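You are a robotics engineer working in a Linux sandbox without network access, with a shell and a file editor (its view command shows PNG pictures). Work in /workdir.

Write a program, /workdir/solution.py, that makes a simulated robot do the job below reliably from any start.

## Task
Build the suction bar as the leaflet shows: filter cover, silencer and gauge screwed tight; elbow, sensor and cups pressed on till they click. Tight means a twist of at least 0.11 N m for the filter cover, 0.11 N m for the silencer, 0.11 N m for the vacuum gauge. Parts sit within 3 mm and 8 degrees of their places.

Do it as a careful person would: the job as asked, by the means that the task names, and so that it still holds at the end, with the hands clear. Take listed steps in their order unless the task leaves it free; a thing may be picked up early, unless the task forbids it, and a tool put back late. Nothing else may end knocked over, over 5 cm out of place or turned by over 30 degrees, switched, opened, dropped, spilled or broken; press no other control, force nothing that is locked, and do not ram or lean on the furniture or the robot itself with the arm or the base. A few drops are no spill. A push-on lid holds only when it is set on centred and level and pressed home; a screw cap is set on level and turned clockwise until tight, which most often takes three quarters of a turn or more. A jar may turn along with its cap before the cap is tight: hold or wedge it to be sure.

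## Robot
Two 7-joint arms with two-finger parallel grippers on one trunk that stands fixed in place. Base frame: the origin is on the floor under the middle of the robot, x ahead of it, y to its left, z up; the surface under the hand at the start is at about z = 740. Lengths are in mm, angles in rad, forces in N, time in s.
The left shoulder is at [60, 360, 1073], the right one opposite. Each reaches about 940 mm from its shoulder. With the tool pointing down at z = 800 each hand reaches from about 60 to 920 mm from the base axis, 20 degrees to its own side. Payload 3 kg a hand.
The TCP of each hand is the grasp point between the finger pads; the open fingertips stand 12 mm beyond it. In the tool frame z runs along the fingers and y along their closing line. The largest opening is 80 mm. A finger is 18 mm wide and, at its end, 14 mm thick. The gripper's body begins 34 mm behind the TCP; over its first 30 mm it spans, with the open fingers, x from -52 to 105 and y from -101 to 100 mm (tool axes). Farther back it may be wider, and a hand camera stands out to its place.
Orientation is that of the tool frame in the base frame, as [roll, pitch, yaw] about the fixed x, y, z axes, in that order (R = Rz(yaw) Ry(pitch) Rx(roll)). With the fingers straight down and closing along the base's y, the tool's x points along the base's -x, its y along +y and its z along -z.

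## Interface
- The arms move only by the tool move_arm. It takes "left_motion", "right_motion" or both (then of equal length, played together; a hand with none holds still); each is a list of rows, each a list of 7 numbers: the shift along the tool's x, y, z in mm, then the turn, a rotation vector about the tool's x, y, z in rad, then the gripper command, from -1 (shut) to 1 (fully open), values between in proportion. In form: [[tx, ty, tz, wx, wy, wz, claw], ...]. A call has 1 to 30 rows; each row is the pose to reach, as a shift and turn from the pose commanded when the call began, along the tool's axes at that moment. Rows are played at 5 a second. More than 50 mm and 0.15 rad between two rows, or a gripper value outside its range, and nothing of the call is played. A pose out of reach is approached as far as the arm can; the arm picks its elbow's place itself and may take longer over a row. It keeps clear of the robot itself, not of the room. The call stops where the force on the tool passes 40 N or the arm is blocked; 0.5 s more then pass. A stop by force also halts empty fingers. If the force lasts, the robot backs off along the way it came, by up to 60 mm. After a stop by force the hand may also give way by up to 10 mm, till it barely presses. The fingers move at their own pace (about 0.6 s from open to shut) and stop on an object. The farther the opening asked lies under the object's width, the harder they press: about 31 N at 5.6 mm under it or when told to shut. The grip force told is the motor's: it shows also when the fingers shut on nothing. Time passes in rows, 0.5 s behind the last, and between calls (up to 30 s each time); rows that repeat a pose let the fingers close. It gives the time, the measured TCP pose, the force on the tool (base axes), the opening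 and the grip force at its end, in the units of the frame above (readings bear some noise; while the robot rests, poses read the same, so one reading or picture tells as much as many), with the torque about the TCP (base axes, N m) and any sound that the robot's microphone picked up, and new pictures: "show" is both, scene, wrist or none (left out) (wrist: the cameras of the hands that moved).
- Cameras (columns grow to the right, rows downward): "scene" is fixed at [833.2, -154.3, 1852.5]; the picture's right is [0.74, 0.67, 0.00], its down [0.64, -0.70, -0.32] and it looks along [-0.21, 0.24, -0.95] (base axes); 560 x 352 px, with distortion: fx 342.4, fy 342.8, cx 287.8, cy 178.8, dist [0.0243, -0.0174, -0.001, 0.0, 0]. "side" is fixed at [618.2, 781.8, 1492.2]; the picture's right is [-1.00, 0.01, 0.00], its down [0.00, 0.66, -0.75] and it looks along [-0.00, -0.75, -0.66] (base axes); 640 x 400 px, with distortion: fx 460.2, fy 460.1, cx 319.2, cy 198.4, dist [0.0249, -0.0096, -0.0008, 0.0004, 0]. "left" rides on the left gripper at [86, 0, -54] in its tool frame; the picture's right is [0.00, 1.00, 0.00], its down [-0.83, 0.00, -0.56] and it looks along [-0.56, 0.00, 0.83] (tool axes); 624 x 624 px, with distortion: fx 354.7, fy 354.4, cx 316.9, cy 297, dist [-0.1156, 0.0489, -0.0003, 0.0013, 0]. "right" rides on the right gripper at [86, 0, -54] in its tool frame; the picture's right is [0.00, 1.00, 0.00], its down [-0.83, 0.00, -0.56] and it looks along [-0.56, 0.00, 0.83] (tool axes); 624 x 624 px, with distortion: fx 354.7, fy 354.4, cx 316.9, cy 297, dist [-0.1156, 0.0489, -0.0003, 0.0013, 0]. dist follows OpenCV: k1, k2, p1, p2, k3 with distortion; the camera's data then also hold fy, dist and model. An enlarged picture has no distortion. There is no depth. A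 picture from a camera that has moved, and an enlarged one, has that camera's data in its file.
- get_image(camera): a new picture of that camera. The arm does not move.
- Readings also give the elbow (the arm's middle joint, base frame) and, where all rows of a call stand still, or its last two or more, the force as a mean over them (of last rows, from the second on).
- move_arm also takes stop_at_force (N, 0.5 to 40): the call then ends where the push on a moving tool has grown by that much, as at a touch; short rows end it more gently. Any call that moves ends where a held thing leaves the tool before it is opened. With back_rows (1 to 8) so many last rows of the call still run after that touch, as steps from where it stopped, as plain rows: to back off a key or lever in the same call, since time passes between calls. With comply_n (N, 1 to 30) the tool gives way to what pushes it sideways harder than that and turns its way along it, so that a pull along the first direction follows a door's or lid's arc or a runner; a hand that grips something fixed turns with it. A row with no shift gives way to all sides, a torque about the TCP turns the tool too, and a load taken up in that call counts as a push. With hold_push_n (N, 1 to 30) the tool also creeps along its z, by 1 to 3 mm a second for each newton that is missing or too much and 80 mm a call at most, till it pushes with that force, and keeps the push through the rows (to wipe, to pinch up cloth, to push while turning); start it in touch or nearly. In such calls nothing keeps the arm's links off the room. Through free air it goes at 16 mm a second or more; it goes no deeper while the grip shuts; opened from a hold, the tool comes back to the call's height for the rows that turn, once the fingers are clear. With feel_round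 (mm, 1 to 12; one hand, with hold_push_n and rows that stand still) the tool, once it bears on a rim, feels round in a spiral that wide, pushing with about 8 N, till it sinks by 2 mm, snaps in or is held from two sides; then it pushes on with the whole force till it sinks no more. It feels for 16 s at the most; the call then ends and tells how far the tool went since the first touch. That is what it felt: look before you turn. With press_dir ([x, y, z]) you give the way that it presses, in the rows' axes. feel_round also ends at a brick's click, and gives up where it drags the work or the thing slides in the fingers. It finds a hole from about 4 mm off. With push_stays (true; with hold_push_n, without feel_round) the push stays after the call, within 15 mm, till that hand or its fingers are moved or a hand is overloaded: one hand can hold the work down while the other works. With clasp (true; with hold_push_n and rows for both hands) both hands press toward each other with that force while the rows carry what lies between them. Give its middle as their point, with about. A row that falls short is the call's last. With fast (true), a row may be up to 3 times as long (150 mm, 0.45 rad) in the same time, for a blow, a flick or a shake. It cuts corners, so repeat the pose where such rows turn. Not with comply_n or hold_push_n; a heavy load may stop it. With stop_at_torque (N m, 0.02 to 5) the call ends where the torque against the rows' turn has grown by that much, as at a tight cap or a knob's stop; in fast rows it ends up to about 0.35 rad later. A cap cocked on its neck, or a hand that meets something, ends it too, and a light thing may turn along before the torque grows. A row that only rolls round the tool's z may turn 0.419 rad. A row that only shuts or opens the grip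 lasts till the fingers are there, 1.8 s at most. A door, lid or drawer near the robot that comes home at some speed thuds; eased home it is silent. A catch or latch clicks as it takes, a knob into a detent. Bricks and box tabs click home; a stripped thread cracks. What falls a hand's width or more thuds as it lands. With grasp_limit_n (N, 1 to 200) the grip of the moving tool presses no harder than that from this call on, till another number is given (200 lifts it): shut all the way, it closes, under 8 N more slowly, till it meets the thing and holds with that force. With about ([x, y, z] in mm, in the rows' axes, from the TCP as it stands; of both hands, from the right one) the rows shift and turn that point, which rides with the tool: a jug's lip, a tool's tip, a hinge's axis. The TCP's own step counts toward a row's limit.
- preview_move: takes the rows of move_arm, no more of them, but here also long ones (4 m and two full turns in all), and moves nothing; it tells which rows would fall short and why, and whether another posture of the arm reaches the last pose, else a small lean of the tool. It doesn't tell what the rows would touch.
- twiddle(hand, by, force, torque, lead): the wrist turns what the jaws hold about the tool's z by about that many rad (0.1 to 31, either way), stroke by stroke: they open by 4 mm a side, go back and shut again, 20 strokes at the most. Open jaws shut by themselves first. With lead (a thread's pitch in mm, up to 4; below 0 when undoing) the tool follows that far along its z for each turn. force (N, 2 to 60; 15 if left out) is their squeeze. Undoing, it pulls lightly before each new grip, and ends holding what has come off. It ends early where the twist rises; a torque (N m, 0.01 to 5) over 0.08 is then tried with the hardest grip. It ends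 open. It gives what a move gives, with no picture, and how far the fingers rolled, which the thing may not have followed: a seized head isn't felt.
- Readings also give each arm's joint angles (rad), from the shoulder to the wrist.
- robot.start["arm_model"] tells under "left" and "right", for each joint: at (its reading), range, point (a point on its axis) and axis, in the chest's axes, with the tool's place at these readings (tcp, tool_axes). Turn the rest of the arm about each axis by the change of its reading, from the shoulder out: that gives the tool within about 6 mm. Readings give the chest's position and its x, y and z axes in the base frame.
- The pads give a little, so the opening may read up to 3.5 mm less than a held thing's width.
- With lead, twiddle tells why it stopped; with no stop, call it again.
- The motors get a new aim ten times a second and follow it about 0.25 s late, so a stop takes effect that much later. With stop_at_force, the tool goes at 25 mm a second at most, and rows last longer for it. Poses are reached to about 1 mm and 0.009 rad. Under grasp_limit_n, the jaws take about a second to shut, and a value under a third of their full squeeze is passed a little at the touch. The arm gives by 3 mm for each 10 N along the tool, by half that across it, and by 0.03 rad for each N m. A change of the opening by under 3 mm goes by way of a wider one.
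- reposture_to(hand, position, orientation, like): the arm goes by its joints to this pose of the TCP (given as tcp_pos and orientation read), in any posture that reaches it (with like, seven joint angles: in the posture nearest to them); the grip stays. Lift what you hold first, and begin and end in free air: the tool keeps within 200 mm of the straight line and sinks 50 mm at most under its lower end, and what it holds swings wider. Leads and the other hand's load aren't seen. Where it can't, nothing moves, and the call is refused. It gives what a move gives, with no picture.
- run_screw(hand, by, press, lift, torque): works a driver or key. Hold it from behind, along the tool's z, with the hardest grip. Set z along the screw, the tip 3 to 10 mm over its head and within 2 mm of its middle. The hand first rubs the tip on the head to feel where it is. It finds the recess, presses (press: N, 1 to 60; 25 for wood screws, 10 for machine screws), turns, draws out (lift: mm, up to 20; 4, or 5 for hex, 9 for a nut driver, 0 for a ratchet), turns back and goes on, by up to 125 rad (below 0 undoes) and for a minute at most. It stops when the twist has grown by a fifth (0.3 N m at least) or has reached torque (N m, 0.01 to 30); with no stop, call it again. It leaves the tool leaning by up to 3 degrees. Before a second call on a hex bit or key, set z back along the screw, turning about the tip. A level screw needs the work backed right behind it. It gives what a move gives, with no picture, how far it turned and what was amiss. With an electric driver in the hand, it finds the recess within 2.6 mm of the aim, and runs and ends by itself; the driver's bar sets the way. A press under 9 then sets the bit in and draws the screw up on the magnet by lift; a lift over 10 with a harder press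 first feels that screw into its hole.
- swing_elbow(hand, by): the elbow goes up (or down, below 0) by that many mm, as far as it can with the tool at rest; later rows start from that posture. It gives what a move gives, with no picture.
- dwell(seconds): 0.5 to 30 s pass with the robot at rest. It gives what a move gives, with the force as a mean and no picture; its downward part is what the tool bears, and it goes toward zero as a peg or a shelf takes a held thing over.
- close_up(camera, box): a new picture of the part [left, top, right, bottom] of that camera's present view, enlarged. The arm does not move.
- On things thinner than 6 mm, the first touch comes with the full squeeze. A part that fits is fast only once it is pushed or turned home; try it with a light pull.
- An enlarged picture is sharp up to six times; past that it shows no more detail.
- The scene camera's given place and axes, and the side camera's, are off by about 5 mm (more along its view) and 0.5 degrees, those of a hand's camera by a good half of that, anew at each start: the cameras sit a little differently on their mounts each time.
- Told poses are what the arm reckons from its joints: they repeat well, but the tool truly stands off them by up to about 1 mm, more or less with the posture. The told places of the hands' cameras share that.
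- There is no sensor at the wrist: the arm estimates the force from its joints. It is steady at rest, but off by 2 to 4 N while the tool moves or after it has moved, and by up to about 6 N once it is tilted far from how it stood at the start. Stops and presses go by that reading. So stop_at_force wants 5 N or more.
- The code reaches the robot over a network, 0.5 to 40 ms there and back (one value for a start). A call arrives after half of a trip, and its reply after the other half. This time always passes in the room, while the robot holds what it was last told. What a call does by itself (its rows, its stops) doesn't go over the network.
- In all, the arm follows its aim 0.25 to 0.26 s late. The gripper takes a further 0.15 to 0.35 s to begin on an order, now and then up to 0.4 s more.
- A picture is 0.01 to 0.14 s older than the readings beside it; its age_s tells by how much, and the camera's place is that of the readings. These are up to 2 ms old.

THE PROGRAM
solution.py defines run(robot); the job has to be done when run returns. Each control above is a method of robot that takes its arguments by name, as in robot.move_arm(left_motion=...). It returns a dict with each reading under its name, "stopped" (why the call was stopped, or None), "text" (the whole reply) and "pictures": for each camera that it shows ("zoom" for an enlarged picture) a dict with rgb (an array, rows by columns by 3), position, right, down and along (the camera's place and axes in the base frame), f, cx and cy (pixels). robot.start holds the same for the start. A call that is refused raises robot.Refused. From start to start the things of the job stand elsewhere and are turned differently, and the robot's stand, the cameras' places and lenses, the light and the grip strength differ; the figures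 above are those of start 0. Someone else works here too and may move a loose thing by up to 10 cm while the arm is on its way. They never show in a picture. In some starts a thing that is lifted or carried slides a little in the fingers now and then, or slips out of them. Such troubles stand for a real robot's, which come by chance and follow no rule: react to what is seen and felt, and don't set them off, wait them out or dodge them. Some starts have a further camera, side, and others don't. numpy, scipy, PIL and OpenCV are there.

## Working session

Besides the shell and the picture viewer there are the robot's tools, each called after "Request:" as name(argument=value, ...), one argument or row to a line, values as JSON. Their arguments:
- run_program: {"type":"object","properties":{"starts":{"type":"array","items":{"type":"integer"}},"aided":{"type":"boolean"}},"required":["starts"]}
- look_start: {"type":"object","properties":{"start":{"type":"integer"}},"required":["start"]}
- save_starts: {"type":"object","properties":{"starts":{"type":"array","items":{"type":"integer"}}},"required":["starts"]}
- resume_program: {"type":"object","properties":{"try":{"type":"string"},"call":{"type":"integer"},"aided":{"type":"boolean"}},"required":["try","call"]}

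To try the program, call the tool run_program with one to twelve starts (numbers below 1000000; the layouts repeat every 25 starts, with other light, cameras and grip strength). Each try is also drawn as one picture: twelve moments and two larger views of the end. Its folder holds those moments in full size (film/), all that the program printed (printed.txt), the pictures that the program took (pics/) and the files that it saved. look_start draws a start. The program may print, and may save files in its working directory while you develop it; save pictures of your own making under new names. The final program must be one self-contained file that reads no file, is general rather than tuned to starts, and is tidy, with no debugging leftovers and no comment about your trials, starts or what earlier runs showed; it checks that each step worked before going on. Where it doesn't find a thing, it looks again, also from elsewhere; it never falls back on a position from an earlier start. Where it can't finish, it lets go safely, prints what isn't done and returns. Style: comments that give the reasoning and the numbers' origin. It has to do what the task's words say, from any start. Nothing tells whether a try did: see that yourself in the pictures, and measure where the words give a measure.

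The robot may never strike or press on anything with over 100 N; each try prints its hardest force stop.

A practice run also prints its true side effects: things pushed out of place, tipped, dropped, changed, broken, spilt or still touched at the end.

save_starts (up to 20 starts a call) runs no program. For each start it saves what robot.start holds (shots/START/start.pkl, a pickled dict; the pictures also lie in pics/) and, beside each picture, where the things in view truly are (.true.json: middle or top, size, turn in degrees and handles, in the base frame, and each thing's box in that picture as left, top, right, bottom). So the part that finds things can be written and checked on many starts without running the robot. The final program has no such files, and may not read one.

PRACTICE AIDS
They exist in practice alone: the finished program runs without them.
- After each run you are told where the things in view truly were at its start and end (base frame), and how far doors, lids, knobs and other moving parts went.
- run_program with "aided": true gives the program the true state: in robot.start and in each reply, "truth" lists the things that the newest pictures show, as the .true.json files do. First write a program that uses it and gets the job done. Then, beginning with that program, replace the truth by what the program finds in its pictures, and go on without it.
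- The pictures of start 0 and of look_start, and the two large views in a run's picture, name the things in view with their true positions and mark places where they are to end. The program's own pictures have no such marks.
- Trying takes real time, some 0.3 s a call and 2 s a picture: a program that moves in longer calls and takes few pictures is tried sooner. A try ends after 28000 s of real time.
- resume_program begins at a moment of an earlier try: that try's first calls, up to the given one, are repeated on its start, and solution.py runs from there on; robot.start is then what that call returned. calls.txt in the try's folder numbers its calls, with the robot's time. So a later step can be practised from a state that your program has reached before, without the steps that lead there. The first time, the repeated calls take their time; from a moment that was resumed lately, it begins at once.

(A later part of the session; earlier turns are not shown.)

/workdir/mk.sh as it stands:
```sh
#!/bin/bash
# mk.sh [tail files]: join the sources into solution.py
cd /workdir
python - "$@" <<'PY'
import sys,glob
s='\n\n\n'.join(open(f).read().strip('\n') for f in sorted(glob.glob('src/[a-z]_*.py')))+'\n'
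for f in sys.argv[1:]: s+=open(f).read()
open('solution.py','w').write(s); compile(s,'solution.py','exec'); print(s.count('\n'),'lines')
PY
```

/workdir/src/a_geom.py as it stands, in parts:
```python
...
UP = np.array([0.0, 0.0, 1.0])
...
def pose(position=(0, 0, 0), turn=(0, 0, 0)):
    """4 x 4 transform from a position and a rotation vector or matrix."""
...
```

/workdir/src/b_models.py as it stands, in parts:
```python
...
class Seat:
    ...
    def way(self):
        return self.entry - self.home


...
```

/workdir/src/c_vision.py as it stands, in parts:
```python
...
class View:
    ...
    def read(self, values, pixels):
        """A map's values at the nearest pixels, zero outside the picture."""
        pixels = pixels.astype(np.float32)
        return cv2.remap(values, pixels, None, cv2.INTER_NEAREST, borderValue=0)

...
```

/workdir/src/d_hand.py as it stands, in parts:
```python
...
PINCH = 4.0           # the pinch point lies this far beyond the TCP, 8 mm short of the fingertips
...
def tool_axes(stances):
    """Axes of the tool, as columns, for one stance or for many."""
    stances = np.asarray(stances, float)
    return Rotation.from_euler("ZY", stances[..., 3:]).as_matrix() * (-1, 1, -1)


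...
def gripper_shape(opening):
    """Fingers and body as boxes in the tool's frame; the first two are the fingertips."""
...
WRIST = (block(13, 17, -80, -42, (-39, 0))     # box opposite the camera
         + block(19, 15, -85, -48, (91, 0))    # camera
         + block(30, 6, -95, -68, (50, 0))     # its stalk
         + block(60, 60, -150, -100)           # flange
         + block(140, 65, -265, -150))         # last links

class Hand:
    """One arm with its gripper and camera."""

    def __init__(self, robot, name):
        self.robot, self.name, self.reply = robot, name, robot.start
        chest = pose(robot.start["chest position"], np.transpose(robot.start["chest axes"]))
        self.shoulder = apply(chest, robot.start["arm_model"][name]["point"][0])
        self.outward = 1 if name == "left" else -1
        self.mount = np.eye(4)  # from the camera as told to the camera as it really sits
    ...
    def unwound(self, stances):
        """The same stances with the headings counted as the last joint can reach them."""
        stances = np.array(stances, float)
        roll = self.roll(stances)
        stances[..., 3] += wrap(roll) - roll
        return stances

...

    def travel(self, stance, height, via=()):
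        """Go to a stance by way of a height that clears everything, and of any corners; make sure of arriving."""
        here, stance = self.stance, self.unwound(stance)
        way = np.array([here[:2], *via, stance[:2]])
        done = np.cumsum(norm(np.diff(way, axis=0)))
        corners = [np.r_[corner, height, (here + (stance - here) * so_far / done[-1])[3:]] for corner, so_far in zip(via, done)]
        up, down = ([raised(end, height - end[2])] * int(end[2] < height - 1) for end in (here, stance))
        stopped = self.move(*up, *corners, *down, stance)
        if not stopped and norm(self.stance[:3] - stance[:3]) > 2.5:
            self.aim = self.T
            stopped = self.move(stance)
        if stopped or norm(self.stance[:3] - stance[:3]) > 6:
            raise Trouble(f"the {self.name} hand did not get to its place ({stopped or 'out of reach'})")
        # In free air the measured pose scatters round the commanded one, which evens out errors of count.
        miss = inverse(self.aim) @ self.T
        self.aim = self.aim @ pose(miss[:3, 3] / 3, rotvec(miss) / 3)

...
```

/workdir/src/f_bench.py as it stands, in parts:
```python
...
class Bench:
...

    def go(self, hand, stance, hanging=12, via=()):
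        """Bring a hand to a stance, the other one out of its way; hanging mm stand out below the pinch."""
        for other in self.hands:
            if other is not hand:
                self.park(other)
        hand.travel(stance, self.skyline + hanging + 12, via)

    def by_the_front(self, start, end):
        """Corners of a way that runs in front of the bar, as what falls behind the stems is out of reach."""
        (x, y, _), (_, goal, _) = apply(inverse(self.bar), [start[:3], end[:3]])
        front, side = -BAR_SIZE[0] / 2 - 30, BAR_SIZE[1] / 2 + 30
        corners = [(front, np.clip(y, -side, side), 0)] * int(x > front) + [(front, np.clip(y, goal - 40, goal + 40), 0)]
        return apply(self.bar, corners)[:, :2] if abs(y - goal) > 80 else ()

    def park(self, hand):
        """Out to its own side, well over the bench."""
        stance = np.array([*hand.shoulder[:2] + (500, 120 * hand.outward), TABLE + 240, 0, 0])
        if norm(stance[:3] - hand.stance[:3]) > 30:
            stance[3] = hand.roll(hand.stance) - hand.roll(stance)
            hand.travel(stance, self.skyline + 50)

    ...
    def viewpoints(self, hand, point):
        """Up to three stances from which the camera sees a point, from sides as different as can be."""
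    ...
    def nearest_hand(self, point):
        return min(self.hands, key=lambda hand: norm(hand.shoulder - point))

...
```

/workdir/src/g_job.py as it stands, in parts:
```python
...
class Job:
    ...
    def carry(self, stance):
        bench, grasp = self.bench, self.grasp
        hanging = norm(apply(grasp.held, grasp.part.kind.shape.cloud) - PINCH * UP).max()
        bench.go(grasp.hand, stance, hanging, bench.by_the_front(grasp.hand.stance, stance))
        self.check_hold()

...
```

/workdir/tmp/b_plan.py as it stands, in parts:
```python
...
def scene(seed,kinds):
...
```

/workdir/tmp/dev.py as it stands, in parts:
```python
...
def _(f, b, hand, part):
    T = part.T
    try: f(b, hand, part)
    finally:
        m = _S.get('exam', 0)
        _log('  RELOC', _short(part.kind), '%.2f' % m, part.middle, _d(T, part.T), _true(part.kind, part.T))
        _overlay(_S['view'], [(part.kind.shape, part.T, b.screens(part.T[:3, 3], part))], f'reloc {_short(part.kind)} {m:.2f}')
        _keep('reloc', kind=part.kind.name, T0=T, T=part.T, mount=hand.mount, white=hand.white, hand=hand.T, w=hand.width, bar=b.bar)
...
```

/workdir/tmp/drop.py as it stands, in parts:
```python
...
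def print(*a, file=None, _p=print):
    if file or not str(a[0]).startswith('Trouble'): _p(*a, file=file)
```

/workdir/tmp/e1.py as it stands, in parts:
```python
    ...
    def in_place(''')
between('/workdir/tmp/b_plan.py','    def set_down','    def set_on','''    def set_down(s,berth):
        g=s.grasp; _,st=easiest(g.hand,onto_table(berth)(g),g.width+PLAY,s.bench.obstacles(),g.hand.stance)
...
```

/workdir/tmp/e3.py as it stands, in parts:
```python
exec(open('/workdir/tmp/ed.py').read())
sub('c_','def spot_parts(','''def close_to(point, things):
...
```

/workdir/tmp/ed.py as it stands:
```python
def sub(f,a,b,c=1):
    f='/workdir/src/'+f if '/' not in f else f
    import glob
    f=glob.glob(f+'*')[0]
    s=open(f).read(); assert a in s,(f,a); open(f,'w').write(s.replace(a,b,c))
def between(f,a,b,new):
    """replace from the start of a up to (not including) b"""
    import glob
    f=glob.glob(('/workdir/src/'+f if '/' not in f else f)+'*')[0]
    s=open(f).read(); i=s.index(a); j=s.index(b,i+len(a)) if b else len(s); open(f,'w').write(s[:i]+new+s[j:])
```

```bash
cd /workdir && sed -i 's/b.screens(part.T\[:3, 3\], part)/b.screens(part.T[:3, 3])/' tmp/dev.py && cat > tmp/t_vp.py <<'E'
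__name__='x'
exec(open('/workdir/tmp/b_plan.py').read())
for seed in (18,30,35,41,98,52):
    b,seat,part=scene(seed,[]); b.loose.remove(part); h=b.nearest_hand(part.middle); h.camera=pose((86,0,-54))
    t=time.time(); V=b.viewpoints(h,part.middle); print(part.middle,'%.1fs'%(time.time()-t),[(v[:3].round(),np.degrees(v[3:]).round()) for v in V])
print(b.by_the_front(np.array([880,363,790,0,0]),np.array([834,-86,870,0,0])),b.by_the_front(np.array([650,363,790,0,0]),np.array([834,186,870,0,0])),b.by_the_front(np.array([900,-180,790,0,0]),np.array([600,0,870,0,0])))
h.move=lambda *s,**k: print(np.array(s))
try: h.travel(np.array([834,-86,870,1,.3]),860,b.by_the_front(np.array([880,363,790,0,0]),np.array([834,-86,870,0,0])))
except Exception as e: print(repr(e))
try: h.travel(h.stance,1000)
except Exception as e: print(repr(e))
E
python tmp/t_vp.py; ./mk.sh tmp/dev.py tmp/drop.py
```

```text
[856.85 -77.98 779.22] 0.1s [(array([811., -59., 862.]), array([-23.,  -9.])), (array([ 822., -113.,  862.]), array([45., -9.])), (array([846., -78., 874.]), array([180.,  29.]))]
[876.37 152.95 748.87] 0.1s [(array([869., 156., 862.]), array([-202.,   29.])), (array([845., 230., 862.]), array([-67.,  -9.])), (array([818.,  94., 862.]), array([45., -9.]))]
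[794.53 265.65 756.87] 0.3s [(array([823., 334., 862.]), array([-113.,   -9.])), (array([720., 266., 862.]), array([ 0., -9.])), (array([795., 191., 862.]), array([90., -9.]))]
[727.11 108.84 756.67] 0.3s [(array([799., 181., 887.]), array([-135.,   -9.])), (array([655., 181., 887.]), array([-45.,  -9.])), (array([688.,  14., 887.]), array([68., -9.]))]
[885.81  95.09 756.51] 0.1s [(array([882.,  97., 887.]), array([-202.,   29.])), (array([847., 190., 887.]), array([-67.,  -9.])), (array([791.,  56., 887.]), array([23., -9.]))]
[706.67  55.1  754.22] 0.3s [(array([762., 110., 862.]), array([-135.,   -9.])), (array([652., 110., 862.]), array([-45.,  -9.])), (array([677., -17., 862.]), array([68., -9.]))]
[[731.25 259.76]
 [730.8  -45.85]] [[731.2  226.15]] [[ 730.64 -160.24]
 [ 730.81  -40.19]]
[[731.25 259.76 860.     0.4    0.12]
 [730.8  -45.85 860.     0.84   0.25]
 [834.   -86.   870.     1.     0.3 ]]
AttributeError("'PH' object has no attribute 'reply'")
[[ 560.  480. 1000.    0.    0.]
 [ 560.  480. 1000.   -0.    0.]
 [ 560.  480.  980.   -0.    0.]]
AttributeError("'PH' object has no attribute 'aim'")
2152 lines
```

```bash
cd /workdir && cat > tmp/e4.py <<'E'
exec(open('/workdir/tmp/ed.py').read())
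sub('d_','class Hand:','''def draught(stance):
    """How far the hand's lowest corner is below the pinch."""
    corners = np.array((gripper_shape(0) + WRIST).boxes) - PINCH * UP
    return (corners * -tool_axes(stance)[2]).max(1).sum(1).max()


class Hand:''')
sub('d_','''    def travel(self, stance, height, via=()):
        """Go to a stance by way of a height that clears everything, and of any corners; make sure of arriving."""
        here, stance = self.stance, self.unwound(stance)
''','''    def travel(self, stance, skyline, hanging=12, via=()):
        """Go to a stance over a skyline, with hanging mm below the pinch, by way of any corners. Make sure of arriving."""
        here, stance = self.stance, self.unwound(stance)
        height = skyline + 12 + max(hanging, draught(here), draught(stance))
''')
sub('f_','''    def go(self, hand, stance, hanging=12, via=()):
        """Bring a hand to a stance, the other one out of its way; hanging mm stand out below the pinch."""''','''    def go(self, hand, stance, **how):
        """Bring a hand to a stance, and the other one out of its way."""''')
sub('f_','hand.travel(stance, self.skyline + hanging + 12, via)','hand.travel(stance, self.skyline, **how)')
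sub('f_','hand.travel(stance, self.skyline + 50)','hand.travel(stance, self.skyline + 25)')
sub('g_','stance, hanging, bench.by','stance, hanging=hanging, via=bench.by')
E
python tmp/e4.py; python -c "
exec(open('/workdir/tmp/lib.py').read())
print([round(draught((0,0,0,1,l))) for l in np.radians([-60,-42,-30,0,30,48,60])])"; ./mk.sh tmp/dev.py tmp/drop.py
```

```text
[69, 35, 11, 8, 11, 12, 44]
2159 lines
```

Request:
run_program(
  starts=[44,45],
  aided=true,
)

```text
start 44: the program ran to its end; ended at 73 s after 28 calls; force stops 0; side effects: bar spring is still touched; picture: runs/027_start44/film.png
truly, at the start (base frame, mm): coil spring middle [743.0, 344.0, 763.0], turned -82.0 degrees; brass bush middle [750.0, 293.0, 757.0], turned -82.0 degrees; coil spring middle [789.0, 350.0, 763.0], turned -82.0 degrees; brass bush middle [796.0, 299.0, 757.0], turned -82.0 degrees; coil spring middle [834.0, 357.0, 763.0], turned -82.0 degrees; brass bush middle [841.0, 305.0, 757.0], turned -82.0 degrees; coil spring middle [880.0, 363.0, 763.0], turned -82.0 degrees; brass bush middle [887.0, 312.0, 757.0], turned -82.0 degrees; white filter middle [649.0, 198.0, 761.0], turned -96.0 degrees; ejector cartridge middle [636.0, 78.0, 766.0], turned -96.0 degrees; suction cup middle [742.0, -238.0, 765.0], turned -126.0 degrees; suction cup middle [815.0, -290.0, 765.0], turned -126.0 degrees; suction cup middle [697.0, -301.0, 765.0], turned -126.0 degrees; suction cup middle [770.0, -354.0, 765.0], turned -126.0 degrees; air elbow middle [657.0, 263.0, 763.0], turned -96.0 degrees; filter cover middle [643.0, 138.0, 769.0], turned -96.0 degrees
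truly, at the end (base frame, mm): coil spring middle [743.0, 344.0, 788.0], turned -81.0 degrees; brass bush middle [750.0, 293.0, 757.0], turned -82.0 degrees; coil spring middle [789.0, 350.0, 763.0], turned -82.0 degrees; brass bush middle [796.0, 299.0, 757.0], turned -82.0 degrees; coil spring middle [834.0, 357.0, 763.0], turned -82.0 degrees; brass bush middle [841.0, 305.0, 757.0], turned -82.0 degrees; coil spring middle [880.0, 363.0, 763.0], turned -82.0 degrees; brass bush middle [887.0, 312.0, 757.0], turned -82.0 degrees; white filter middle [649.0, 198.0, 761.0], turned -96.0 degrees; ejector cartridge middle [636.0, 78.0, 766.0], turned -96.0 degrees; suction cup middle [742.0, -238.0, 765.0], turned -126.0 degrees; suction cup middle [815.0, -290.0, 765.0], turned -126.0 degrees; suction cup middle [697.0, -301.0, 765.0], turned -126.0 degrees; suction cup middle [770.0, -354.0, 765.0], turned -126.0 degrees; air elbow middle [657.0, 263.0, 763.0], turned -96.0 degrees; filter cover middle [643.0, 138.0, 769.0], turned -96.0 degrees
ls, name, lambda self, *a, **k: g(f, self, *a, **k))
                                             ~^^^^^^^^^^^^^^^^^^
  File "solution.py", line 2096, in _
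    r = f(job, seat); _log('  SET foot-home', job.grasp.carried[:3, 3] - r[:3, 3], np.degrees(job.grasp.hand.stance[3:])); return r
  File "solution.py", line 1765, in set_on
    _, stance = easiest(hand, onto_seat(seat, bench.bar)(grasp.held, None), opening, obstacles, hand.stance)
                              ~~~~~~~~~~~~~~~~~~~~~~~~~~^^^^^^^^^^^^^^^^^^
TypeError: onto_seat.<locals>.choices() takes 1 positional argument but 2 were given

start 45: the program ran to its end; ended at 73 s after 33 calls; force stops 0; side effects: bar spring is still touched; picture: runs/027_start45/film.png
truly, at the start (base frame, mm): coil spring middle [682.0, 329.0, 763.0], turned -62.0 degrees; brass bush middle [706.0, 283.0, 757.0], turned -62.0 degrees; coil spring middle [722.0, 350.0, 763.0], turned -62.0 degrees; brass bush middle [747.0, 305.0, 757.0], turned -62.0 degrees; coil spring middle [763.0, 372.0, 763.0], turned -62.0 degrees; brass bush middle [787.0, 326.0, 757.0], turned -62.0 degrees; coil spring middle [804.0, 394.0, 763.0], turned -62.0 degrees; brass bush middle [828.0, 348.0, 757.0], turned -62.0 degrees; white filter middle [638.0, 131.0, 761.0], turned -87.0 degrees; ejector cartridge middle [645.0, 11.0, 766.0], turned -87.0 degrees; suction cup middle [798.0, -216.0, 765.0], turned -113.0 degrees; suction cup middle [881.0, -251.0, 765.0], turned -113.0 degrees; suction cup middle [768.0, -288.0, 765.0], turned -113.0 degrees; suction cup middle [850.0, -323.0, 765.0], turned -113.0 degrees; air elbow middle [635.0, 197.0, 763.0], turned -87.0 degrees; filter cover middle [642.0, 71.0, 769.0], turned -87.0 degrees
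truly, at the end (base frame, mm): coil spring middle [682.0, 329.0, 787.0], turned -62.0 degrees; brass bush middle [706.0, 283.0, 757.0], turned -62.0 degrees; coil spring middle [722.0, 350.0, 763.0], turned -62.0 degrees; brass bush middle [747.0, 305.0, 757.0], turned -62.0 degrees; coil spring middle [763.0, 372.0, 763.0], turned -62.0 degrees; brass bush middle [787.0, 326.0, 757.0], turned -62.0 degrees; coil spring middle [804.0, 394.0, 763.0], turned -62.0 degrees; brass bush middle [828.0, 348.0, 757.0], turned -62.0 degrees; white filter middle [638.0, 131.0, 761.0], turned -87.0 degrees; ejector cartridge middle [645.0, 11.0, 766.0], turned -87.0 degrees; suction cup middle [798.0, -216.0, 765.0], turned -113.0 degrees; suction cup middle [881.0, -251.0, 765.0], turned -113.0 degrees; suction cup middle [768.0, -288.0, 765.0], turned -113.0 degrees; suction cup middle [850.0, -323.0, 765.0], turned -113.0 degrees; air elbow middle [635.0, 197.0, 763.0], turned -87.0 degrees; filter cover middle [642.0, 71.0, 769.0], turned -87.0 degrees
ls, name, lambda self, *a, **k: g(f, self, *a, **k))
                                             ~^^^^^^^^^^^^^^^^^^
  File "solution.py", line 2096, in _
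    r = f(job, seat); _log('  SET foot-home', job.grasp.carried[:3, 3] - r[:3, 3], np.degrees(job.grasp.hand.stance[3:])); return r
  File "solution.py", line 1765, in set_on
    _, stance = easiest(hand, onto_seat(seat, bench.bar)(grasp.held, None), opening, obstacles, hand.stance)
                              ~~~~~~~~~~~~~~~~~~~~~~~~~~^^^^^^^^^^^^^^^^^^
TypeError: onto_seat.<locals>.choices() takes 1 positional argument but 2 were given
```

```bash
cd /workdir && ls && wc -l src/* && cat mk.sh && cat src/g_job.py
```

```text
mk.sh
pics
runs
shots
solution.py
src
start0
tmp
   242 src/a_geom.py
   208 src/b_models.py
   470 src/c_vision.py
   207 src/d_hand.py
   224 src/e_plan.py
   311 src/f_bench.py
   306 src/g_job.py
  1968 total
#!/bin/bash
# mk.sh [tail files]: join the sources into solution.py
cd /workdir
python - "$@" <<'PY'
import sys,glob
s='\n\n\n'.join(open(f).read().strip('\n') for f in sorted(glob.glob('src/[a-z]_*.py')))+'\n'
for f in sys.argv[1:]: s+=open(f).read()
open('solution.py','w').write(s); compile(s,'solution.py','exec'); print(s.count('\n'),'lines')
PY
# ------------------------------------------------------------------- the job

HOVER = 10.0   # a held part waits this far over its seat while both are measured
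TOUCH = 10.0   # N; well over the 2 to 4 N by which the force reading drifts in a move
PRESS = 25.0   # N; the pads begin to slide on a part at about this push
TWIST = 0.17   # N m; the 0.11 asked for, and more than the 0.05 by which the reading drifts in a turn
ATTEMPTS = 12  # for each part; setting it down for a better hold counts as one


class Job:
    """The steps of the work."""

    def __init__(self, robot):
        self.robot, self.bench = robot, Bench(robot)
        self.grasp = None  # from the moment a hand goes for a part till it has let go of it

    def check_hold(self):
        if not self.grasp.firm:
            raise Trouble(f"it is not in the fingers, which are {self.grasp.hand.width:.0f} mm apart")

    def pick(self, grasp, destination):
        """Go to a part, look where exactly it is, and grip it."""
        bench, hand, part = self.bench, grasp.hand, grasp.part
        bench.lose(part)  # in case anything goes amiss from here on
        self.grasp = grasp
        hand.opening, hand.latched = grasp.opening, False
        bench.go(hand, raised(grasp.stance, 50))
        if part.seat is None:
            bench.relocate(hand, part)
            grasp = self.plan(part, destination, [hand], rough=not grasp.square)
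            if grasp is None:
                bench.loose.append(part)
                raise Trouble(f"the {hand.name} hand has no room to take it")
            self.grasp, hand.opening = grasp, grasp.opening
        change = grasp.stance - hand.stance
        if norm(change[:2]) > 6 or norm(change[3:]) > 0.25:
            bench.go(hand, raised(grasp.stance, 50))
        bench.failed.append(grasp.stance)  # till it proves good
        if hand.move(raised(grasp.stance, 45)) or hand.move(grasp.stance, stop_at_force=TOUCH):
            if hand.stance[2] > grasp.stance[2] + 3:
                raise Trouble("the hand touched something on its way down")
            hand.move(raised(hand.stance, 1))
        hand.jaws(0)
        self.check_hold()
        bench.failed.pop()
        # The pads have drawn the part to the middle between them.
        held = inverse(hand.T) @ tool_pose(grasp.stance) @ grasp.held
        grasp.held = pose((0, grasp.held[1, 3] - held[1, 3], 0)) @ held
        if part.seat is None:
            hand.move(raised(hand.stance, 25), pace=13)
            self.check_hold()

    def carry(self, stance):
        bench, grasp = self.bench, self.grasp
        hanging = norm(apply(grasp.held, grasp.part.kind.shape.cloud) - PINCH * UP).max()
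        bench.go(grasp.hand, stance, hanging=hanging, via=bench.by_the_front(grasp.hand.stance, stance))
        self.check_hold()

    def let_go(self):
        grasp, self.grasp = self.grasp, None
        hand = grasp.hand
        hand.jaws(max(grasp.width + PLAY, hand.opening or hand.width + PLAY), grasp_limit_n=200)
        hand.move(raised(hand.stance, 40), pace=15)

    def set_down(self, *berths):
        """Put the held part on the first of the berths that will do, else on any, to be taken again from there."""
        bench, grasp = self.bench, self.grasp
        hand, obstacles = grasp.hand, bench.obstacles()
        if grasp.square:
            bench.measure_held(grasp)
        stances = (easiest(hand, onto_table(berth)(grasp), grasp.width + PLAY, obstacles, hand.stance)[1]
                   for berth in [*berths, *bench.berths(grasp.part)])
        stance = next((stance for stance in stances if stance is not None), None)
        if stance is None:
            raise Trouble("there is no place to set it down")
        self.carry(raised(stance, 50))  # over anything that may have been put there meanwhile
        if not hand.move(raised(stance, 6), stop_at_force=TOUCH):
            hand.move(raised(stance, -3), pace=2, stop_at_force=0.7 * TOUCH)
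        self.check_hold()
        part = Part(grasp.part.kind, grasp.carried)
        self.let_go()
        if part.upset or not grasp.square:
            bench.trail[part.kind] = [part.middle]
            bench.identify(part)
        else:
            bench.loose.append(part)

    def set_on(self, seat):
        """Bring the held part over its seat, line it up by sight and lower it. Gives the seat as seen."""
        bench, grasp = self.bench, self.grasp
        hand, obstacles = grasp.hand, bench.obstacles()
        opening = grasp.width + PLAY
        _, stance = easiest(hand, onto_seat(seat, bench.bar)(grasp.held, None), opening, obstacles, hand.stance)
        if stance is None:
            raise Trouble("as it sits in the fingers, it cannot be brought to its seat")
        if grasp.part.seat is seat:
            stance = hand.stance
        else:
            if seat.joint == "screw":
                stance[3], _ = longest_stroke(hand, stance, opening, obstacles)
            self.carry(raised(stance, seat.way + HOVER - seat.drop))
        for trial in range(3):
            home = bench.local_bar(grasp) @ pose((*seat.at, seat.home))
            bench.measure_held(grasp)
            stances = hand.unwound(placings(seat.kind, grasp.held, home, stance[3:4]))
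            stance = stances[np.abs(stances[:, 3] - stance[3]).argmin()]
            if easiest(hand, [(0, [raised(stance, seat.drop + 2)])], opening, obstacles, stance)[1] is None:
                raise Trouble("it has moved too far in the fingers")
            if grasp.part.seat is None:
                hand.move(raised(stance, seat.way + 4))
            # A slim part may swing in the pads if it is rubbed on a rim, so it is first measured again.
            if self.lower(seat, stance, may_feel=trial > 0 or seat.joint != "slide"):
                grasp.part.seat = seat
                return home
            grasp.part.seat = None
            hand.move(raised(stance, seat.way + HOVER), pace=5, stop_at_force=PRESS)
            self.check_hold()
        raise Trouble("it does not go onto its seat")

    def lower(self, seat, stance, may_feel):
        """Lower the held part toward the stance that has it home. Gives whether it has gone on."""
        hand, thread = self.grasp.hand, THREAD_TURNS * seat.lead

        def short():
            return hand.stance[2] - stance[2]

        def down_to(height, pace, force):
            here = hand.stance_of(hand.aim)
            return hand.move(raised(here, min(0, stance[2] + height - here[2])), pace=pace, stop_at_force=force)

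        # A stop takes effect 0.25 s late, so the rim is met slowly.
        stopped = down_to(seat.way - 7, 1.5, TOUCH)
        if seat.joint == "screw":
            if not stopped:
                down_to(thread - 1.5, 3, TOUCH)
            stopped = short() > thread + 2.5
        if stopped and may_feel and not hand.latched:
            self.check_hold()
            hand.feel(TOUCH)
        if seat.joint == "slide" and short() < seat.way - 3:
            down_to(seat.drop, 5, TOUCH + 4)
        # The arm gives 3 mm for each 10 N, so to press it aims beyond the place.
        for force in (TOUCH + 4, PRESS):
            if seat.joint == "click" and not hand.latched and short() < seat.way - 2:
                down_to(-0.4 * force, 2, force)
        self.check_hold()
        return {"slide": short() < seat.way - 8, "screw": short() < thread + 2.5, "click": hand.latched}[seat.joint]

    def ease_off(self, seat):
        """Slacken the grip on a part that has clicked while bearing on it, as a sudden release may jolt it loose."""
        hand = self.grasp.hand
        hand.move(raised(hand.stance, seat.drop), pace=2.5)
        hand.jaws(0, grasp_limit_n=3)

    def screw(self, seat, home):
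        """Turn the part that has been set on clockwise, stroke by stroke, till it is tight."""
        hand, opening = self.grasp.hand, self.grasp.width + PLAY
        whole, turned, stops = 2 * np.pi * THREAD_TURNS, 0.0, 0

        def on_thread(heading, turned):
            left = seat.lead * max(0, whole - turned) / (2 * np.pi)
            return np.array([*apply(home, (seat.kind.pinches[0].height + left) * UP), heading, 0])

        first, last = longest_stroke(hand, on_thread(0, whole), opening, self.bench.obstacles())
        hand.jaws(opening)
        hand.move(on_thread(first, 0))
        while turned < whole + 12:
            if hand.opening:
                # The pads slip at about 0.25 N m under 15 N, which spares the thread like a clutch.
                hand.jaws(0, grasp_limit_n=15 if turned < whole + 4 else 22)
                self.check_hold()
            start, free = hand.stance[3], whole - 1.5 - turned
            if stops == 2:
                # After a stop the arm eases back a little, so the last turn is one without a stop.
                hand.roll_to(on_thread(start - 0.35, turned), pace=0.06)
                return
            if free > 0.3:  # fast while the thread is sure to run free
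                end = max(last, start - free)
                hand.roll_to(raised(on_thread(end, turned + start - end), -0.7))
            else:
                stopped = hand.roll_to(on_thread(last, turned + start - last), pace=0.1, stop_at_torque=TWIST)
                stops = 0 if not stopped else stops + 1 if start - hand.stance[3] < 0.4 else 1
            turned += start - hand.stance[3]
            if "crack" in hand.heard:
                raise Trouble("its thread cracked")
            if hand.stance[3] - last < 0.6:
                hand.jaws(opening)
                if hand.roll_to(on_thread(first, turned)):
                    raise Trouble("the open hand touched something as it turned back")
        raise Trouble("it does not get tight")

    def check_seat(self, hand, seat, fastened):
        """Look whether a seat's part is in its place; if it does not seem so, look again from the side."""
        bench = self.bench
        part = bench.inspect(hand, seat)
        if not bench.in_place(part):
            bench.gaze(hand, seat.kind.middle(bench.home(seat)), 170, turn=1.2)
            part = bench.inspect(hand, seat)
        if fastened and bench.in_place(part):
            bench.fitted[seat] = part
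        elif part:
            bench.loose.append(part)

    def plan(self, part, destination, hands, rough=False):
        obstacles = self.bench.obstacles(part)
        return best_grasp(grasps_of(hands, part, obstacles, rough), destination, obstacles)

    def plan_detour(self, part, seat):
        """A grasp and a berth for a part, such that from there it can go to its seat or be tipped up further."""
        bench = self.bench
        obstacles, berths = bench.obstacles(part), [berth for berth in bench.berths(part) if berth.upset <= part.upset]
        grasps = grasps_of(bench.hands, part, obstacles, rough=True)
        for berth in berths:
            grasp = best_grasp(grasps, onto_table(berth), obstacles)
            if grasp:
                onward = grasps_of(bench.hands, berth, obstacles)
                better = [onto_table(other) for other in berths if other.upset < berth.upset]
                if any(best_grasp(onward, to, obstacles) for to in [onto_seat(seat, bench.bar), *better]):
                    return grasp, berth
        bench.lose(part)
        raise Trouble("no hand can take it where it lies")

    def attempt(self, seat):
        """Fit a part to a seat or, where no hold allows that, put it where one does."""
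        bench, destination = self.bench, onto_seat(seat, self.bench.bar)
        parts = [part for part in bench.loose if part.kind is seat.kind]
        # What is half on, or has fallen, comes first, as it may be in the way.
        parts = [part for part in parts if part.seat is seat] or [part for part in parts if part.upset] or parts
        # The nearer parts go first, as the farther seats need the lean that reaches the farther parts.
        grasp = min(filter(None, (self.plan(part, destination, bench.hands) for part in parts)),
                    key=lambda grasp: grasp.cost + grasp.stance[0] / 100, default=None)
        if grasp is None:
            grasp, berth = self.plan_detour(parts[0], seat)
            self.pick(grasp, onto_table(berth))
            self.set_down(berth)
            return
        self.pick(grasp, destination)
        home = self.set_on(seat)
        if seat.joint == "screw":
            self.screw(seat, home)
        if seat.joint == "click":
            self.ease_off(seat)
        self.let_go()
        self.check_seat(grasp.hand, seat, fastened=seat.joint != "click" or grasp.hand.latched)
        if seat not in bench.fitted:
            raise Trouble("it is not fast in its place")

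    def recover(self, seat):
        """After trouble: empty the hand without dropping anything, and see what is on the seat."""
        bench, grasp = self.bench, self.grasp
        if grasp is None:
            return
        hand, part = grasp.hand, grasp.part
        # A move ends where the part leaves the fingers.
        bench.trail[part.kind] = [part.middle if hand.opening else hand.stance[:3]]
        if grasp.firm and part.seat is None:
            try:
                return self.set_down()
            except Trouble:
                if grasp.firm:
                    hand.move(raised(hand.stance, bench.table - hand.stance[2]), stop_at_force=TOUCH)
        self.let_go()
        if norm(hand.stance[:2] - bench.home(seat)[:2, 3]) < 20:
            self.check_seat(hand, seat, fastened=seat.joint == "slide")

    def complete(self, seat):
        """Keep at a seat till it has its part, as the later steps build on it."""
        bench, kind = self.bench, seat.kind
        for number in range(ATTEMPTS):
            if bench.missing(kind):
                bench.search(kind, fallen=number > 0)
            try:
                self.attempt(seat)
            except (Trouble, self.robot.Refused) as trouble:
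                print(f"Trouble with the {kind.name}: {trouble}.")
                self.recover(seat)
            if seat in bench.fitted:
                bench.failed.clear()
                return
        raise Trouble(f"the {kind.name} could not be fitted")

    def build(self):
        try:
            self.bench.survey(height=230)
        except (Trouble, self.robot.Refused) as trouble:
            print(f"Looking again from higher up: {trouble}.")
            self.bench.survey(height=300)
        for seat in SEATS:
            self.complete(seat)

    def withdraw(self):
        if self.grasp:
            self.let_go()
        for hand in self.bench.hands:
            self.bench.park(hand)


def run(robot):
    job = Job(robot)
    for step in (job.build, job.withdraw):
        try:
            step()
        except (Trouble, robot.Refused) as trouble:
            print(f"Stopped: {trouble}.")
    undone = [seat.kind.name for seat in SEATS if seat not in job.bench.fitted]
    print(f"Not fitted: {', '.join(undone)}." if undone else "The suction bar is built.")
```

```bash
cd /workdir && cat src/f_bench.py
```

```text
# ----------------------------------------------------------------- the bench

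FOUND = 0.4       # merit from which a match is taken for a part; stray edges give up to about 0.3
BAR_FOUND = 0.55  # the bar shows 0.7 of its edges or more, a pose that is 2 mm off only half


class Bench:
    """What is known of the things on the table, and the ways to find out more."""

    def __init__(self, robot):
        self.hands = [Hand(robot, "right"), Hand(robot, "left")]
        self.overviews = [View(picture) for picture in robot.start["pictures"].values()]
        self.bar = None
        self.trays = []                  # size and pose of each
        self.scenery = np.zeros((0, 3))  # points on the leaflet, the trays and their pegs
        self.failed = []                 # stances in which the part in work could not be gripped
        self.bare = np.zeros((0, 3))     # places with nothing on them: x, y and the room around
        self.loose = []                  # parts that have yet to be fitted
        self.fitted = {}                 # seat: the part on it
        self.trail = {}                  # kind: the places where one belongs, or was last seen or held

    # -- what is where

    @property
    def table(self):
        return TABLE if self.bar is None else self.bar[2, 3]

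    @property
    def parts(self):
        return [*self.loose, *self.fitted.values()]

    @property
    def skyline(self):
        return max([self.table + STEM_TOP] + [part.T[2, 3] + part.kind.height for part in self.parts])

    def home(self, seat):
        return self.bar @ pose((*seat.at, seat.home))

    def things(self, but=None):
        return [(BAR, self.bar)] + [(part.kind.shape, part.T) for part in self.parts if part is not but]

    def obstacles(self, but=None):
        cloud = np.vstack([self.scenery] + [apply(T, shape.cloud) for shape, T in self.things(but)])
        return Obstacles(cloud, self.table + (2 if len(self.trays) == len(TRAYS) else TRAY), self.failed)

    def screens(self, point):
        return close_to(point, self.things())

    def levels(self, point):
        """Heights on which a part may rest at a point, which is known to about 12 mm."""
        levels, on_table = [TRAY] * (len(self.trays) < len(TRAYS)), True
        for size, T in [(BAR_SIZE, self.bar), *self.trays]:
            beyond = np.max(np.abs(apply(inverse(T), point)[:2]) - np.divide(size[:2], 2))
            levels += [size[2]] * int(beyond < 12)
            on_table &= beyond > -12
        return self.table + np.unique(levels + [0] * int(on_table))

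    def missing(self, kind):
        return sum(seat.kind is kind for seat in SEATS) - sum(part.kind is kind for part in self.parts)

    def lose(self, part):
        """Take a loose part off the list, so that it is looked for anew."""
        self.loose.remove(part)
        self.trail[part.kind] = [part.middle]

    def in_place(self, part):
        """Whether a part sits on its seat within the 3 mm and 8 degrees of the task."""
        if part is None:
            return False
        off = inverse(self.home(part.seat)) @ part.T
        turn = wrap(bearing(off[:3, 0]), part.kind.period) if part.kind.period else 0
        # Sideways the seat itself guides a part, so there the camera's own error of 1 mm is allowed for.
        return abs(off[2, 3]) < 3 and norm(off[:2, 3]) < 3 + 1 and max(slant(off), abs(turn)) < np.radians(8)

    def berths(self, part):
        """The part as it could rest on some free spots: least upset first, then where both hands have most room."""
        kind, berths = part.kind, []
        places = self.bare[:, :2]
        room = np.minimum(self.bare[:, 2], KDTree(self.obstacles(part).cloud[:, :2]).query(places)[0] - 6)
        costs = norm(places - (self.bar[0, 3] - 180, 0)) / 100 + (40 - room).clip(0) / 20
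        costs[room < kind.extent + 8] = np.inf
        for _ in range(6):
            if costs.min(initial=np.inf) < np.inf:
                spot = places[costs.argmin()]
                for rest in rests(kind, fallen=True, count=8):
                    goal = Part(kind, pose((*spot, self.table)) @ rest)
                    # A part is stood up most easily if its top points to the robot.
                    berths.append(((goal.upset, costs.min() + 2 * rest[0, 2]), goal))
                costs[norm(places - spot) < 70] = np.inf
        return [goal for _, goal in sorted(berths, key=FIRST)]

    # -- moving about

    def go(self, hand, stance, **how):
        """Bring a hand to a stance, and the other one out of its way."""
        for other in self.hands:
            if other is not hand:
                self.park(other)
        hand.travel(stance, self.skyline, **how)

    def by_the_front(self, start, end):
        """Corners of a way that runs in front of the bar, as what falls behind the stems is out of reach."""
        (x, y, _), (_, goal, _) = apply(inverse(self.bar), [start[:3], end[:3]])
        front, side = -BAR_SIZE[0] / 2 - 30, BAR_SIZE[1] / 2 + 30
        corners = [(front, np.clip(y, -side, side), 0)] * int(x > front) + [(front, np.clip(y, goal - 40, goal + 40), 0)]
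        return apply(self.bar, corners)[:, :2] if abs(y - goal) > 80 else ()

    def park(self, hand):
        """Out to its own side, well over the bench."""
        stance = np.array([*hand.shoulder[:2] + (500, 120 * hand.outward), TABLE + 240, 0, 0])
        if norm(stance[:3] - hand.stance[:3]) > 30:
            stance[3] = hand.roll(hand.stance) - hand.roll(stance)
            hand.travel(stance, self.skyline + 25)

    def gaze(self, hand, point, distance, turn=0.0, lean=0.0):
        """Hold the camera at about distance from a point, which it sees past the fingers."""
        stance = np.array([*point, bearing(point - hand.shoulder) - hand.outward * turn, lean])
        sight = np.array([-0.35, 0, 0.94])  # in the tool's axes, the middle of the picture's free part
        stance[:3] -= tool_axes(stance) @ (hand.camera[:3, 3] + distance * sight - PINCH * UP)
        stance[2] = max(stance[2], self.skyline + 25)
        stance, obstacles = hand.within_reach(stance, EASY_STRETCH - 8), Obstacles(self.scenery, self.table)
        while obstacles.clearance(stance[None], FULL_OPENING)[0] < 40:
            stance[0] -= 10
        hand.opening = FULL_OPENING
        self.go(hand, stance)

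    def viewpoints(self, hand, point):
        """Up to three stances from which the camera sees a point, from sides as different as can be."""
        stances = grid([0], [0], [0], around(16), (-0.15, 0, 0.25, 0.5))
        axes = tool_axes(stances)
        sights, cameras = axes @ (-0.64, 0, 0.77), axes @ (hand.camera[:3, 3] - PINCH * UP)  # just past the fingertips
        eyes = point + sights * np.minimum((self.skyline + 30 + cameras[:, 2] - point[2]) / sights[:, 2], -190)[:, None]
        stances = hand.unwound(np.c_[eyes - cameras, stances[:, 3:]])
        able = ((hand.stretch(stances) < EASY_STRETCH + 5) & (np.abs(hand.roll(stances)) < ROLL_RANGE)
                & (Obstacles(self.scenery, self.table).clearance(stances, FULL_OPENING) > 30))
        probes = point + 6 * np.r_[np.eye(3), -np.eye(3)[:2]]
        hidden = [np.any([np.zeros(5)] + [shape.hides(apply(inverse(T), probes), apply(inverse(T), eye), 0)
                                          for shape, T in self.screens(point)], axis=0).mean() for eye in eyes]
        worth = {three: sum(norm(sights[i] - sights[j]) ** 0.5 - hidden[i] for i, j in zip(three, np.roll(three, 1)))
                 for three in itertools.combinations(np.flatnonzero(able), min(3, able.sum()))}
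        return sorted(stances[list(max(worth, key=worth.get))], key=hand.roll)

    def nearest_hand(self, point):
        return min(self.hands, key=lambda hand: norm(hand.shoulder - point))

    # -- looking

    def survey(self, height):
        """Find the bar, set both cameras right by it, and find the leaflet, parts, trays and bare places."""
        shots, guesses = [], [spot_bar(view) for view in self.overviews]

        def shoot(hand):
            shots.append((hand, hand.look()))
            guesses.append(spot_bar(shots[-1][1]))
            guesses.sort(key=FIRST)

        for hand in self.hands:
            for aside in (310, 80):
                self.go(hand, (640, aside * hand.outward, TABLE + height, 0, 0))
                shoot(hand)
            hand.white = shots[-1][1].white
            if guesses[0][0] > 150:
                raise Trouble("the bar is nowhere to be seen")
            # Seen with the hand turned three ways, an error of its camera's mount shows itself.
            for turn, lean in ((1.6, 0.0), (3.1, 0.4)):
                self.gaze(hand, guesses[0][1][:3, 3] + (-30, 40 * hand.outward, BAR_SIZE[2]), height, turn, lean)
                shoot(hand)
        views = [view for _, view in shots]
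        outer, inner, others = views[0::4], views[1::4], views[2::4] + views[3::4]
        fits = [find_bar(view, T) for view, (_, T) in zip(inner + inner, guesses) if T is not None]
        near, _ = max(fits, key=SECOND)
        sightings = [(hand, view, *find_bar(view, near)) for hand, view in shots]
        sightings = [sighting[:3] for sighting in sightings if sighting[3] > BAR_FOUND]
        if len({hand for hand, _, _ in sightings}) < 2:
            raise Trouble("the bar does not look as it should")
        self.bar, mounts = calibrate(sightings)
        for hand, view in shots:
            hand.mount = mounts[hand]
            view.T = view.told @ hand.mount
        T, quality = find_leaflet(inner, self.bar)
        if quality > FOUND:
            self.scenery = apply(T @ LEAFLET_LEAN, grid([0], span(210, 10), np.arange(3, 305, 10)))
        for view in inner + outer + others:  # springs are too fine to be told in these pictures
            ahead = view.eye + 280 * view.T[:3, 2]
            self.take_stock(view, [kind for kind in KINDS if kind is not SPRING], ahead, 280)
        for size, slots in TRAYS:
            T = find_tray(inner + outer, size, slots, self.loose, self.table)
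            if T is not None:
                self.note_tray(size, slots, T)
        self.bare = bare_places(inner + outer, [part.T[:2, 3] for part in self.loose], self.table)

    def note_tray(self, size, slots, T):
        self.trays.append((size, T))
        pegs = [kind.stand.cloud + (*at, TRAY) for kind, at in slots if kind.stand]
        top = block(size[0] / 2, size[1] / 2, 0, TRAY).cloud
        self.scenery = np.vstack([self.scenery, apply(T, np.vstack([top, *pegs]))])
        for kind, at in slots:
            self.trail.setdefault(kind, []).append(apply(T, (*at, TRAY)))

    def known(self, point):
        """Whether a point lies within a part that is accounted for."""
        return any(norm(point - part.middle) < part.kind.extent for part in self.parts)

    def take_stock(self, view, kinds, centre, radius):
        """Note those missing parts that a view shows upright on the trays."""
        for kind in filter(self.missing, kinds):
            for merit, T in spot_parts(view, kind, rests(kind, False), centre, radius,
                                       lambda _: [self.table + TRAY], [(BAR, self.bar)]):
                touching = [norm(kind.middle(T) - part.middle) < kind.radius + part.kind.radius - 4
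                            for part in self.parts]
                if merit > FOUND and self.missing(kind) and not any(touching):
                    self.loose.append(Part(kind, T))

    def identify(self, part):
        """Look from several sides at what may be a missing part, and note it if it is one."""
        kind, hand, views = part.kind, self.nearest_hand(part.middle), []
        for stance in self.viewpoints(hand, part.middle):
            hand.opening = FULL_OPENING
            self.go(hand, stance)
            views.append(hand.look_closely(part.middle, kind.extent + 25))
        if views:
            merit, T = recognise(views, kind, part.T, self.levels, self.screens(part.middle))
            if merit > FOUND and not self.known(kind.middle(T)):
                self.loose.append(Part(kind, T))

    def sweep(self, tiles, turn, lean):
        """Enlarged pictures of the tiles, one by one: (tile, view)."""
        while len(tiles):
            hand = self.nearest_hand(tiles[0])
            self.gaze(hand, tiles[0], 250, turn, lean)
            seen = (norm(tiles - tiles[0]) < 140) & hand.outlook().shows(tiles)
            for tile in tiles[seen]:
                yield tile, hand.look_closely(tile, 105)
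            tiles = tiles[1:][~seen[1:]]

    def suspects(self, kind, pictures):
        """What may be a part in the pictures of a sweep: clear matches at once, the best doubtful ones at its end."""
        doubtful = []
        for tile, view in pictures:
            for merit, T in spot_parts(view, kind, rests(kind, True), tile, 75, self.levels, self.things()):
                part = Part(kind, T)
                if merit > FOUND / 3 and not self.known(part.middle):
                    if merit > FOUND + 0.1:
                        yield part
                    else:
                        doubtful.append((merit, part))
        for _ in range(3):
            if doubtful:
                _, best = max(doubtful, key=FIRST)
                doubtful = [(merit, part) for merit, part in doubtful if norm(part.middle - best.middle) > 15]
                yield best

    def search(self, kind, fallen):
        """Look for the missing parts of a kind: along their trail, then all over."""
        tiles = grid(span(260, 130), span(520, 130), [20]) + self.bar[:3, 3]
        tiles = tiles[[norm((tile - self.nearest_hand(tile).shoulder)[:2]) < 960 for tile in tiles]]
        away = KDTree(np.array(self.trail.get(kind) or [self.bar[:3, 3]])[:, :2]).query(tiles[:, :2])[0]
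        tiles, away = tiles[away.argsort()], np.sort(away)
        near, far, tried = tiles[away < 190], tiles[away >= 190], []
        # From the front; from straight above, which shows what lies behind the bar; from the side.
        front, above, aside = (0, 0), (2.8, 0.4), (1.4, 0.2)
        for tile, view in () if fallen else self.sweep(near, *front):
            self.take_stock(view, [kind], tile, 75)
            if not self.missing(kind):
                return
        for todo, angles in (near, front), (near, above), (far, front), (near, aside), (far, above):
            for part in self.suspects(kind, self.sweep(todo, *angles)):
                if sum(norm(part.middle - place) < 12 for place in tried) < 2:
                    tried.append(part.middle)
                    self.identify(part)
                if not self.missing(kind):
                    return
        raise Trouble(f"the {kind.name} is nowhere to be seen")

    def relocate(self, hand, part):
        """Measure a loose part again from close by, as someone may have moved it."""
        kind = part.kind
        view, others = hand.look_closely(part.middle, kind.radius + 32), self.screens(part.middle)
        if share_shown(view, kind, part.T, others) < 0.45:
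            return
        found = [] if part.upset else spot_parts(view, kind, rests(kind, False), part.middle, 0, self.levels, others)
        # Just where it was, its edges are proof enough, however the light falls on it.
        [T] = best_matches([view], kind.shape, [part.T], grid(span(6, 0.7), span(6, 0.7), [0]), others, 0.5)
        merit, T = max([*found, examine(view, kind, T, others, credit=0.75)], key=FIRST)
        if merit < 0.85 * FOUND:
            raise Trouble("it is no longer where it was")
        part.T = T

    def measure_held(self, grasp):
        """See how a part sits in the fingers, where it may have slid or swung."""
        hand, kind = grasp.hand, grasp.part.kind
        view = hand.look_closely(kind.middle(grasp.carried), kind.extent + 17)
        merit, T = find_held(view, kind, grasp.carried, hand.T @ pose(PINCH * UP))
        if merit > FOUND:
            grasp.held = inverse(hand.T) @ T

    def local_bar(self, grasp):
        """The bar as the camera sees it from here, so that the arm's errors are the same for part and seat."""
        others = self.things()[1:] + [(grasp.part.kind.shape, grasp.carried)]
        view, frame = grasp.hand.look(), pose(grasp.hand.stance[:3])
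        [T] = best_matches([view], BAR, [self.bar], grid(*[span(4, 0.6)] * 3), others, 0.4)
        T, quality = fit([view], BAR, T, (1, 1, 1, 0.005, 0.005, 0.005), others, 1.5, frame, self.bar)
        return T if quality > BAR_FOUND else self.bar

    def inspect(self, hand, seat):
        """The part that a hand's camera sees on a seat, all the way down or not; None if there is none."""
        kind, home = seat.kind, self.home(seat)
        view = hand.look_closely(kind.middle(home), kind.radius + 32)
        merit, T = find_seated(view, kind, home, seat.way, self.screens(home[:3, 3]))
        # A bright wire gives a merit of 0.55 or more, all else 0.7; an empty seat gives up to 0.42.
        return Part(kind, T, seat) if merit > (0.45 if kind is SPRING else 0.55) else None
```

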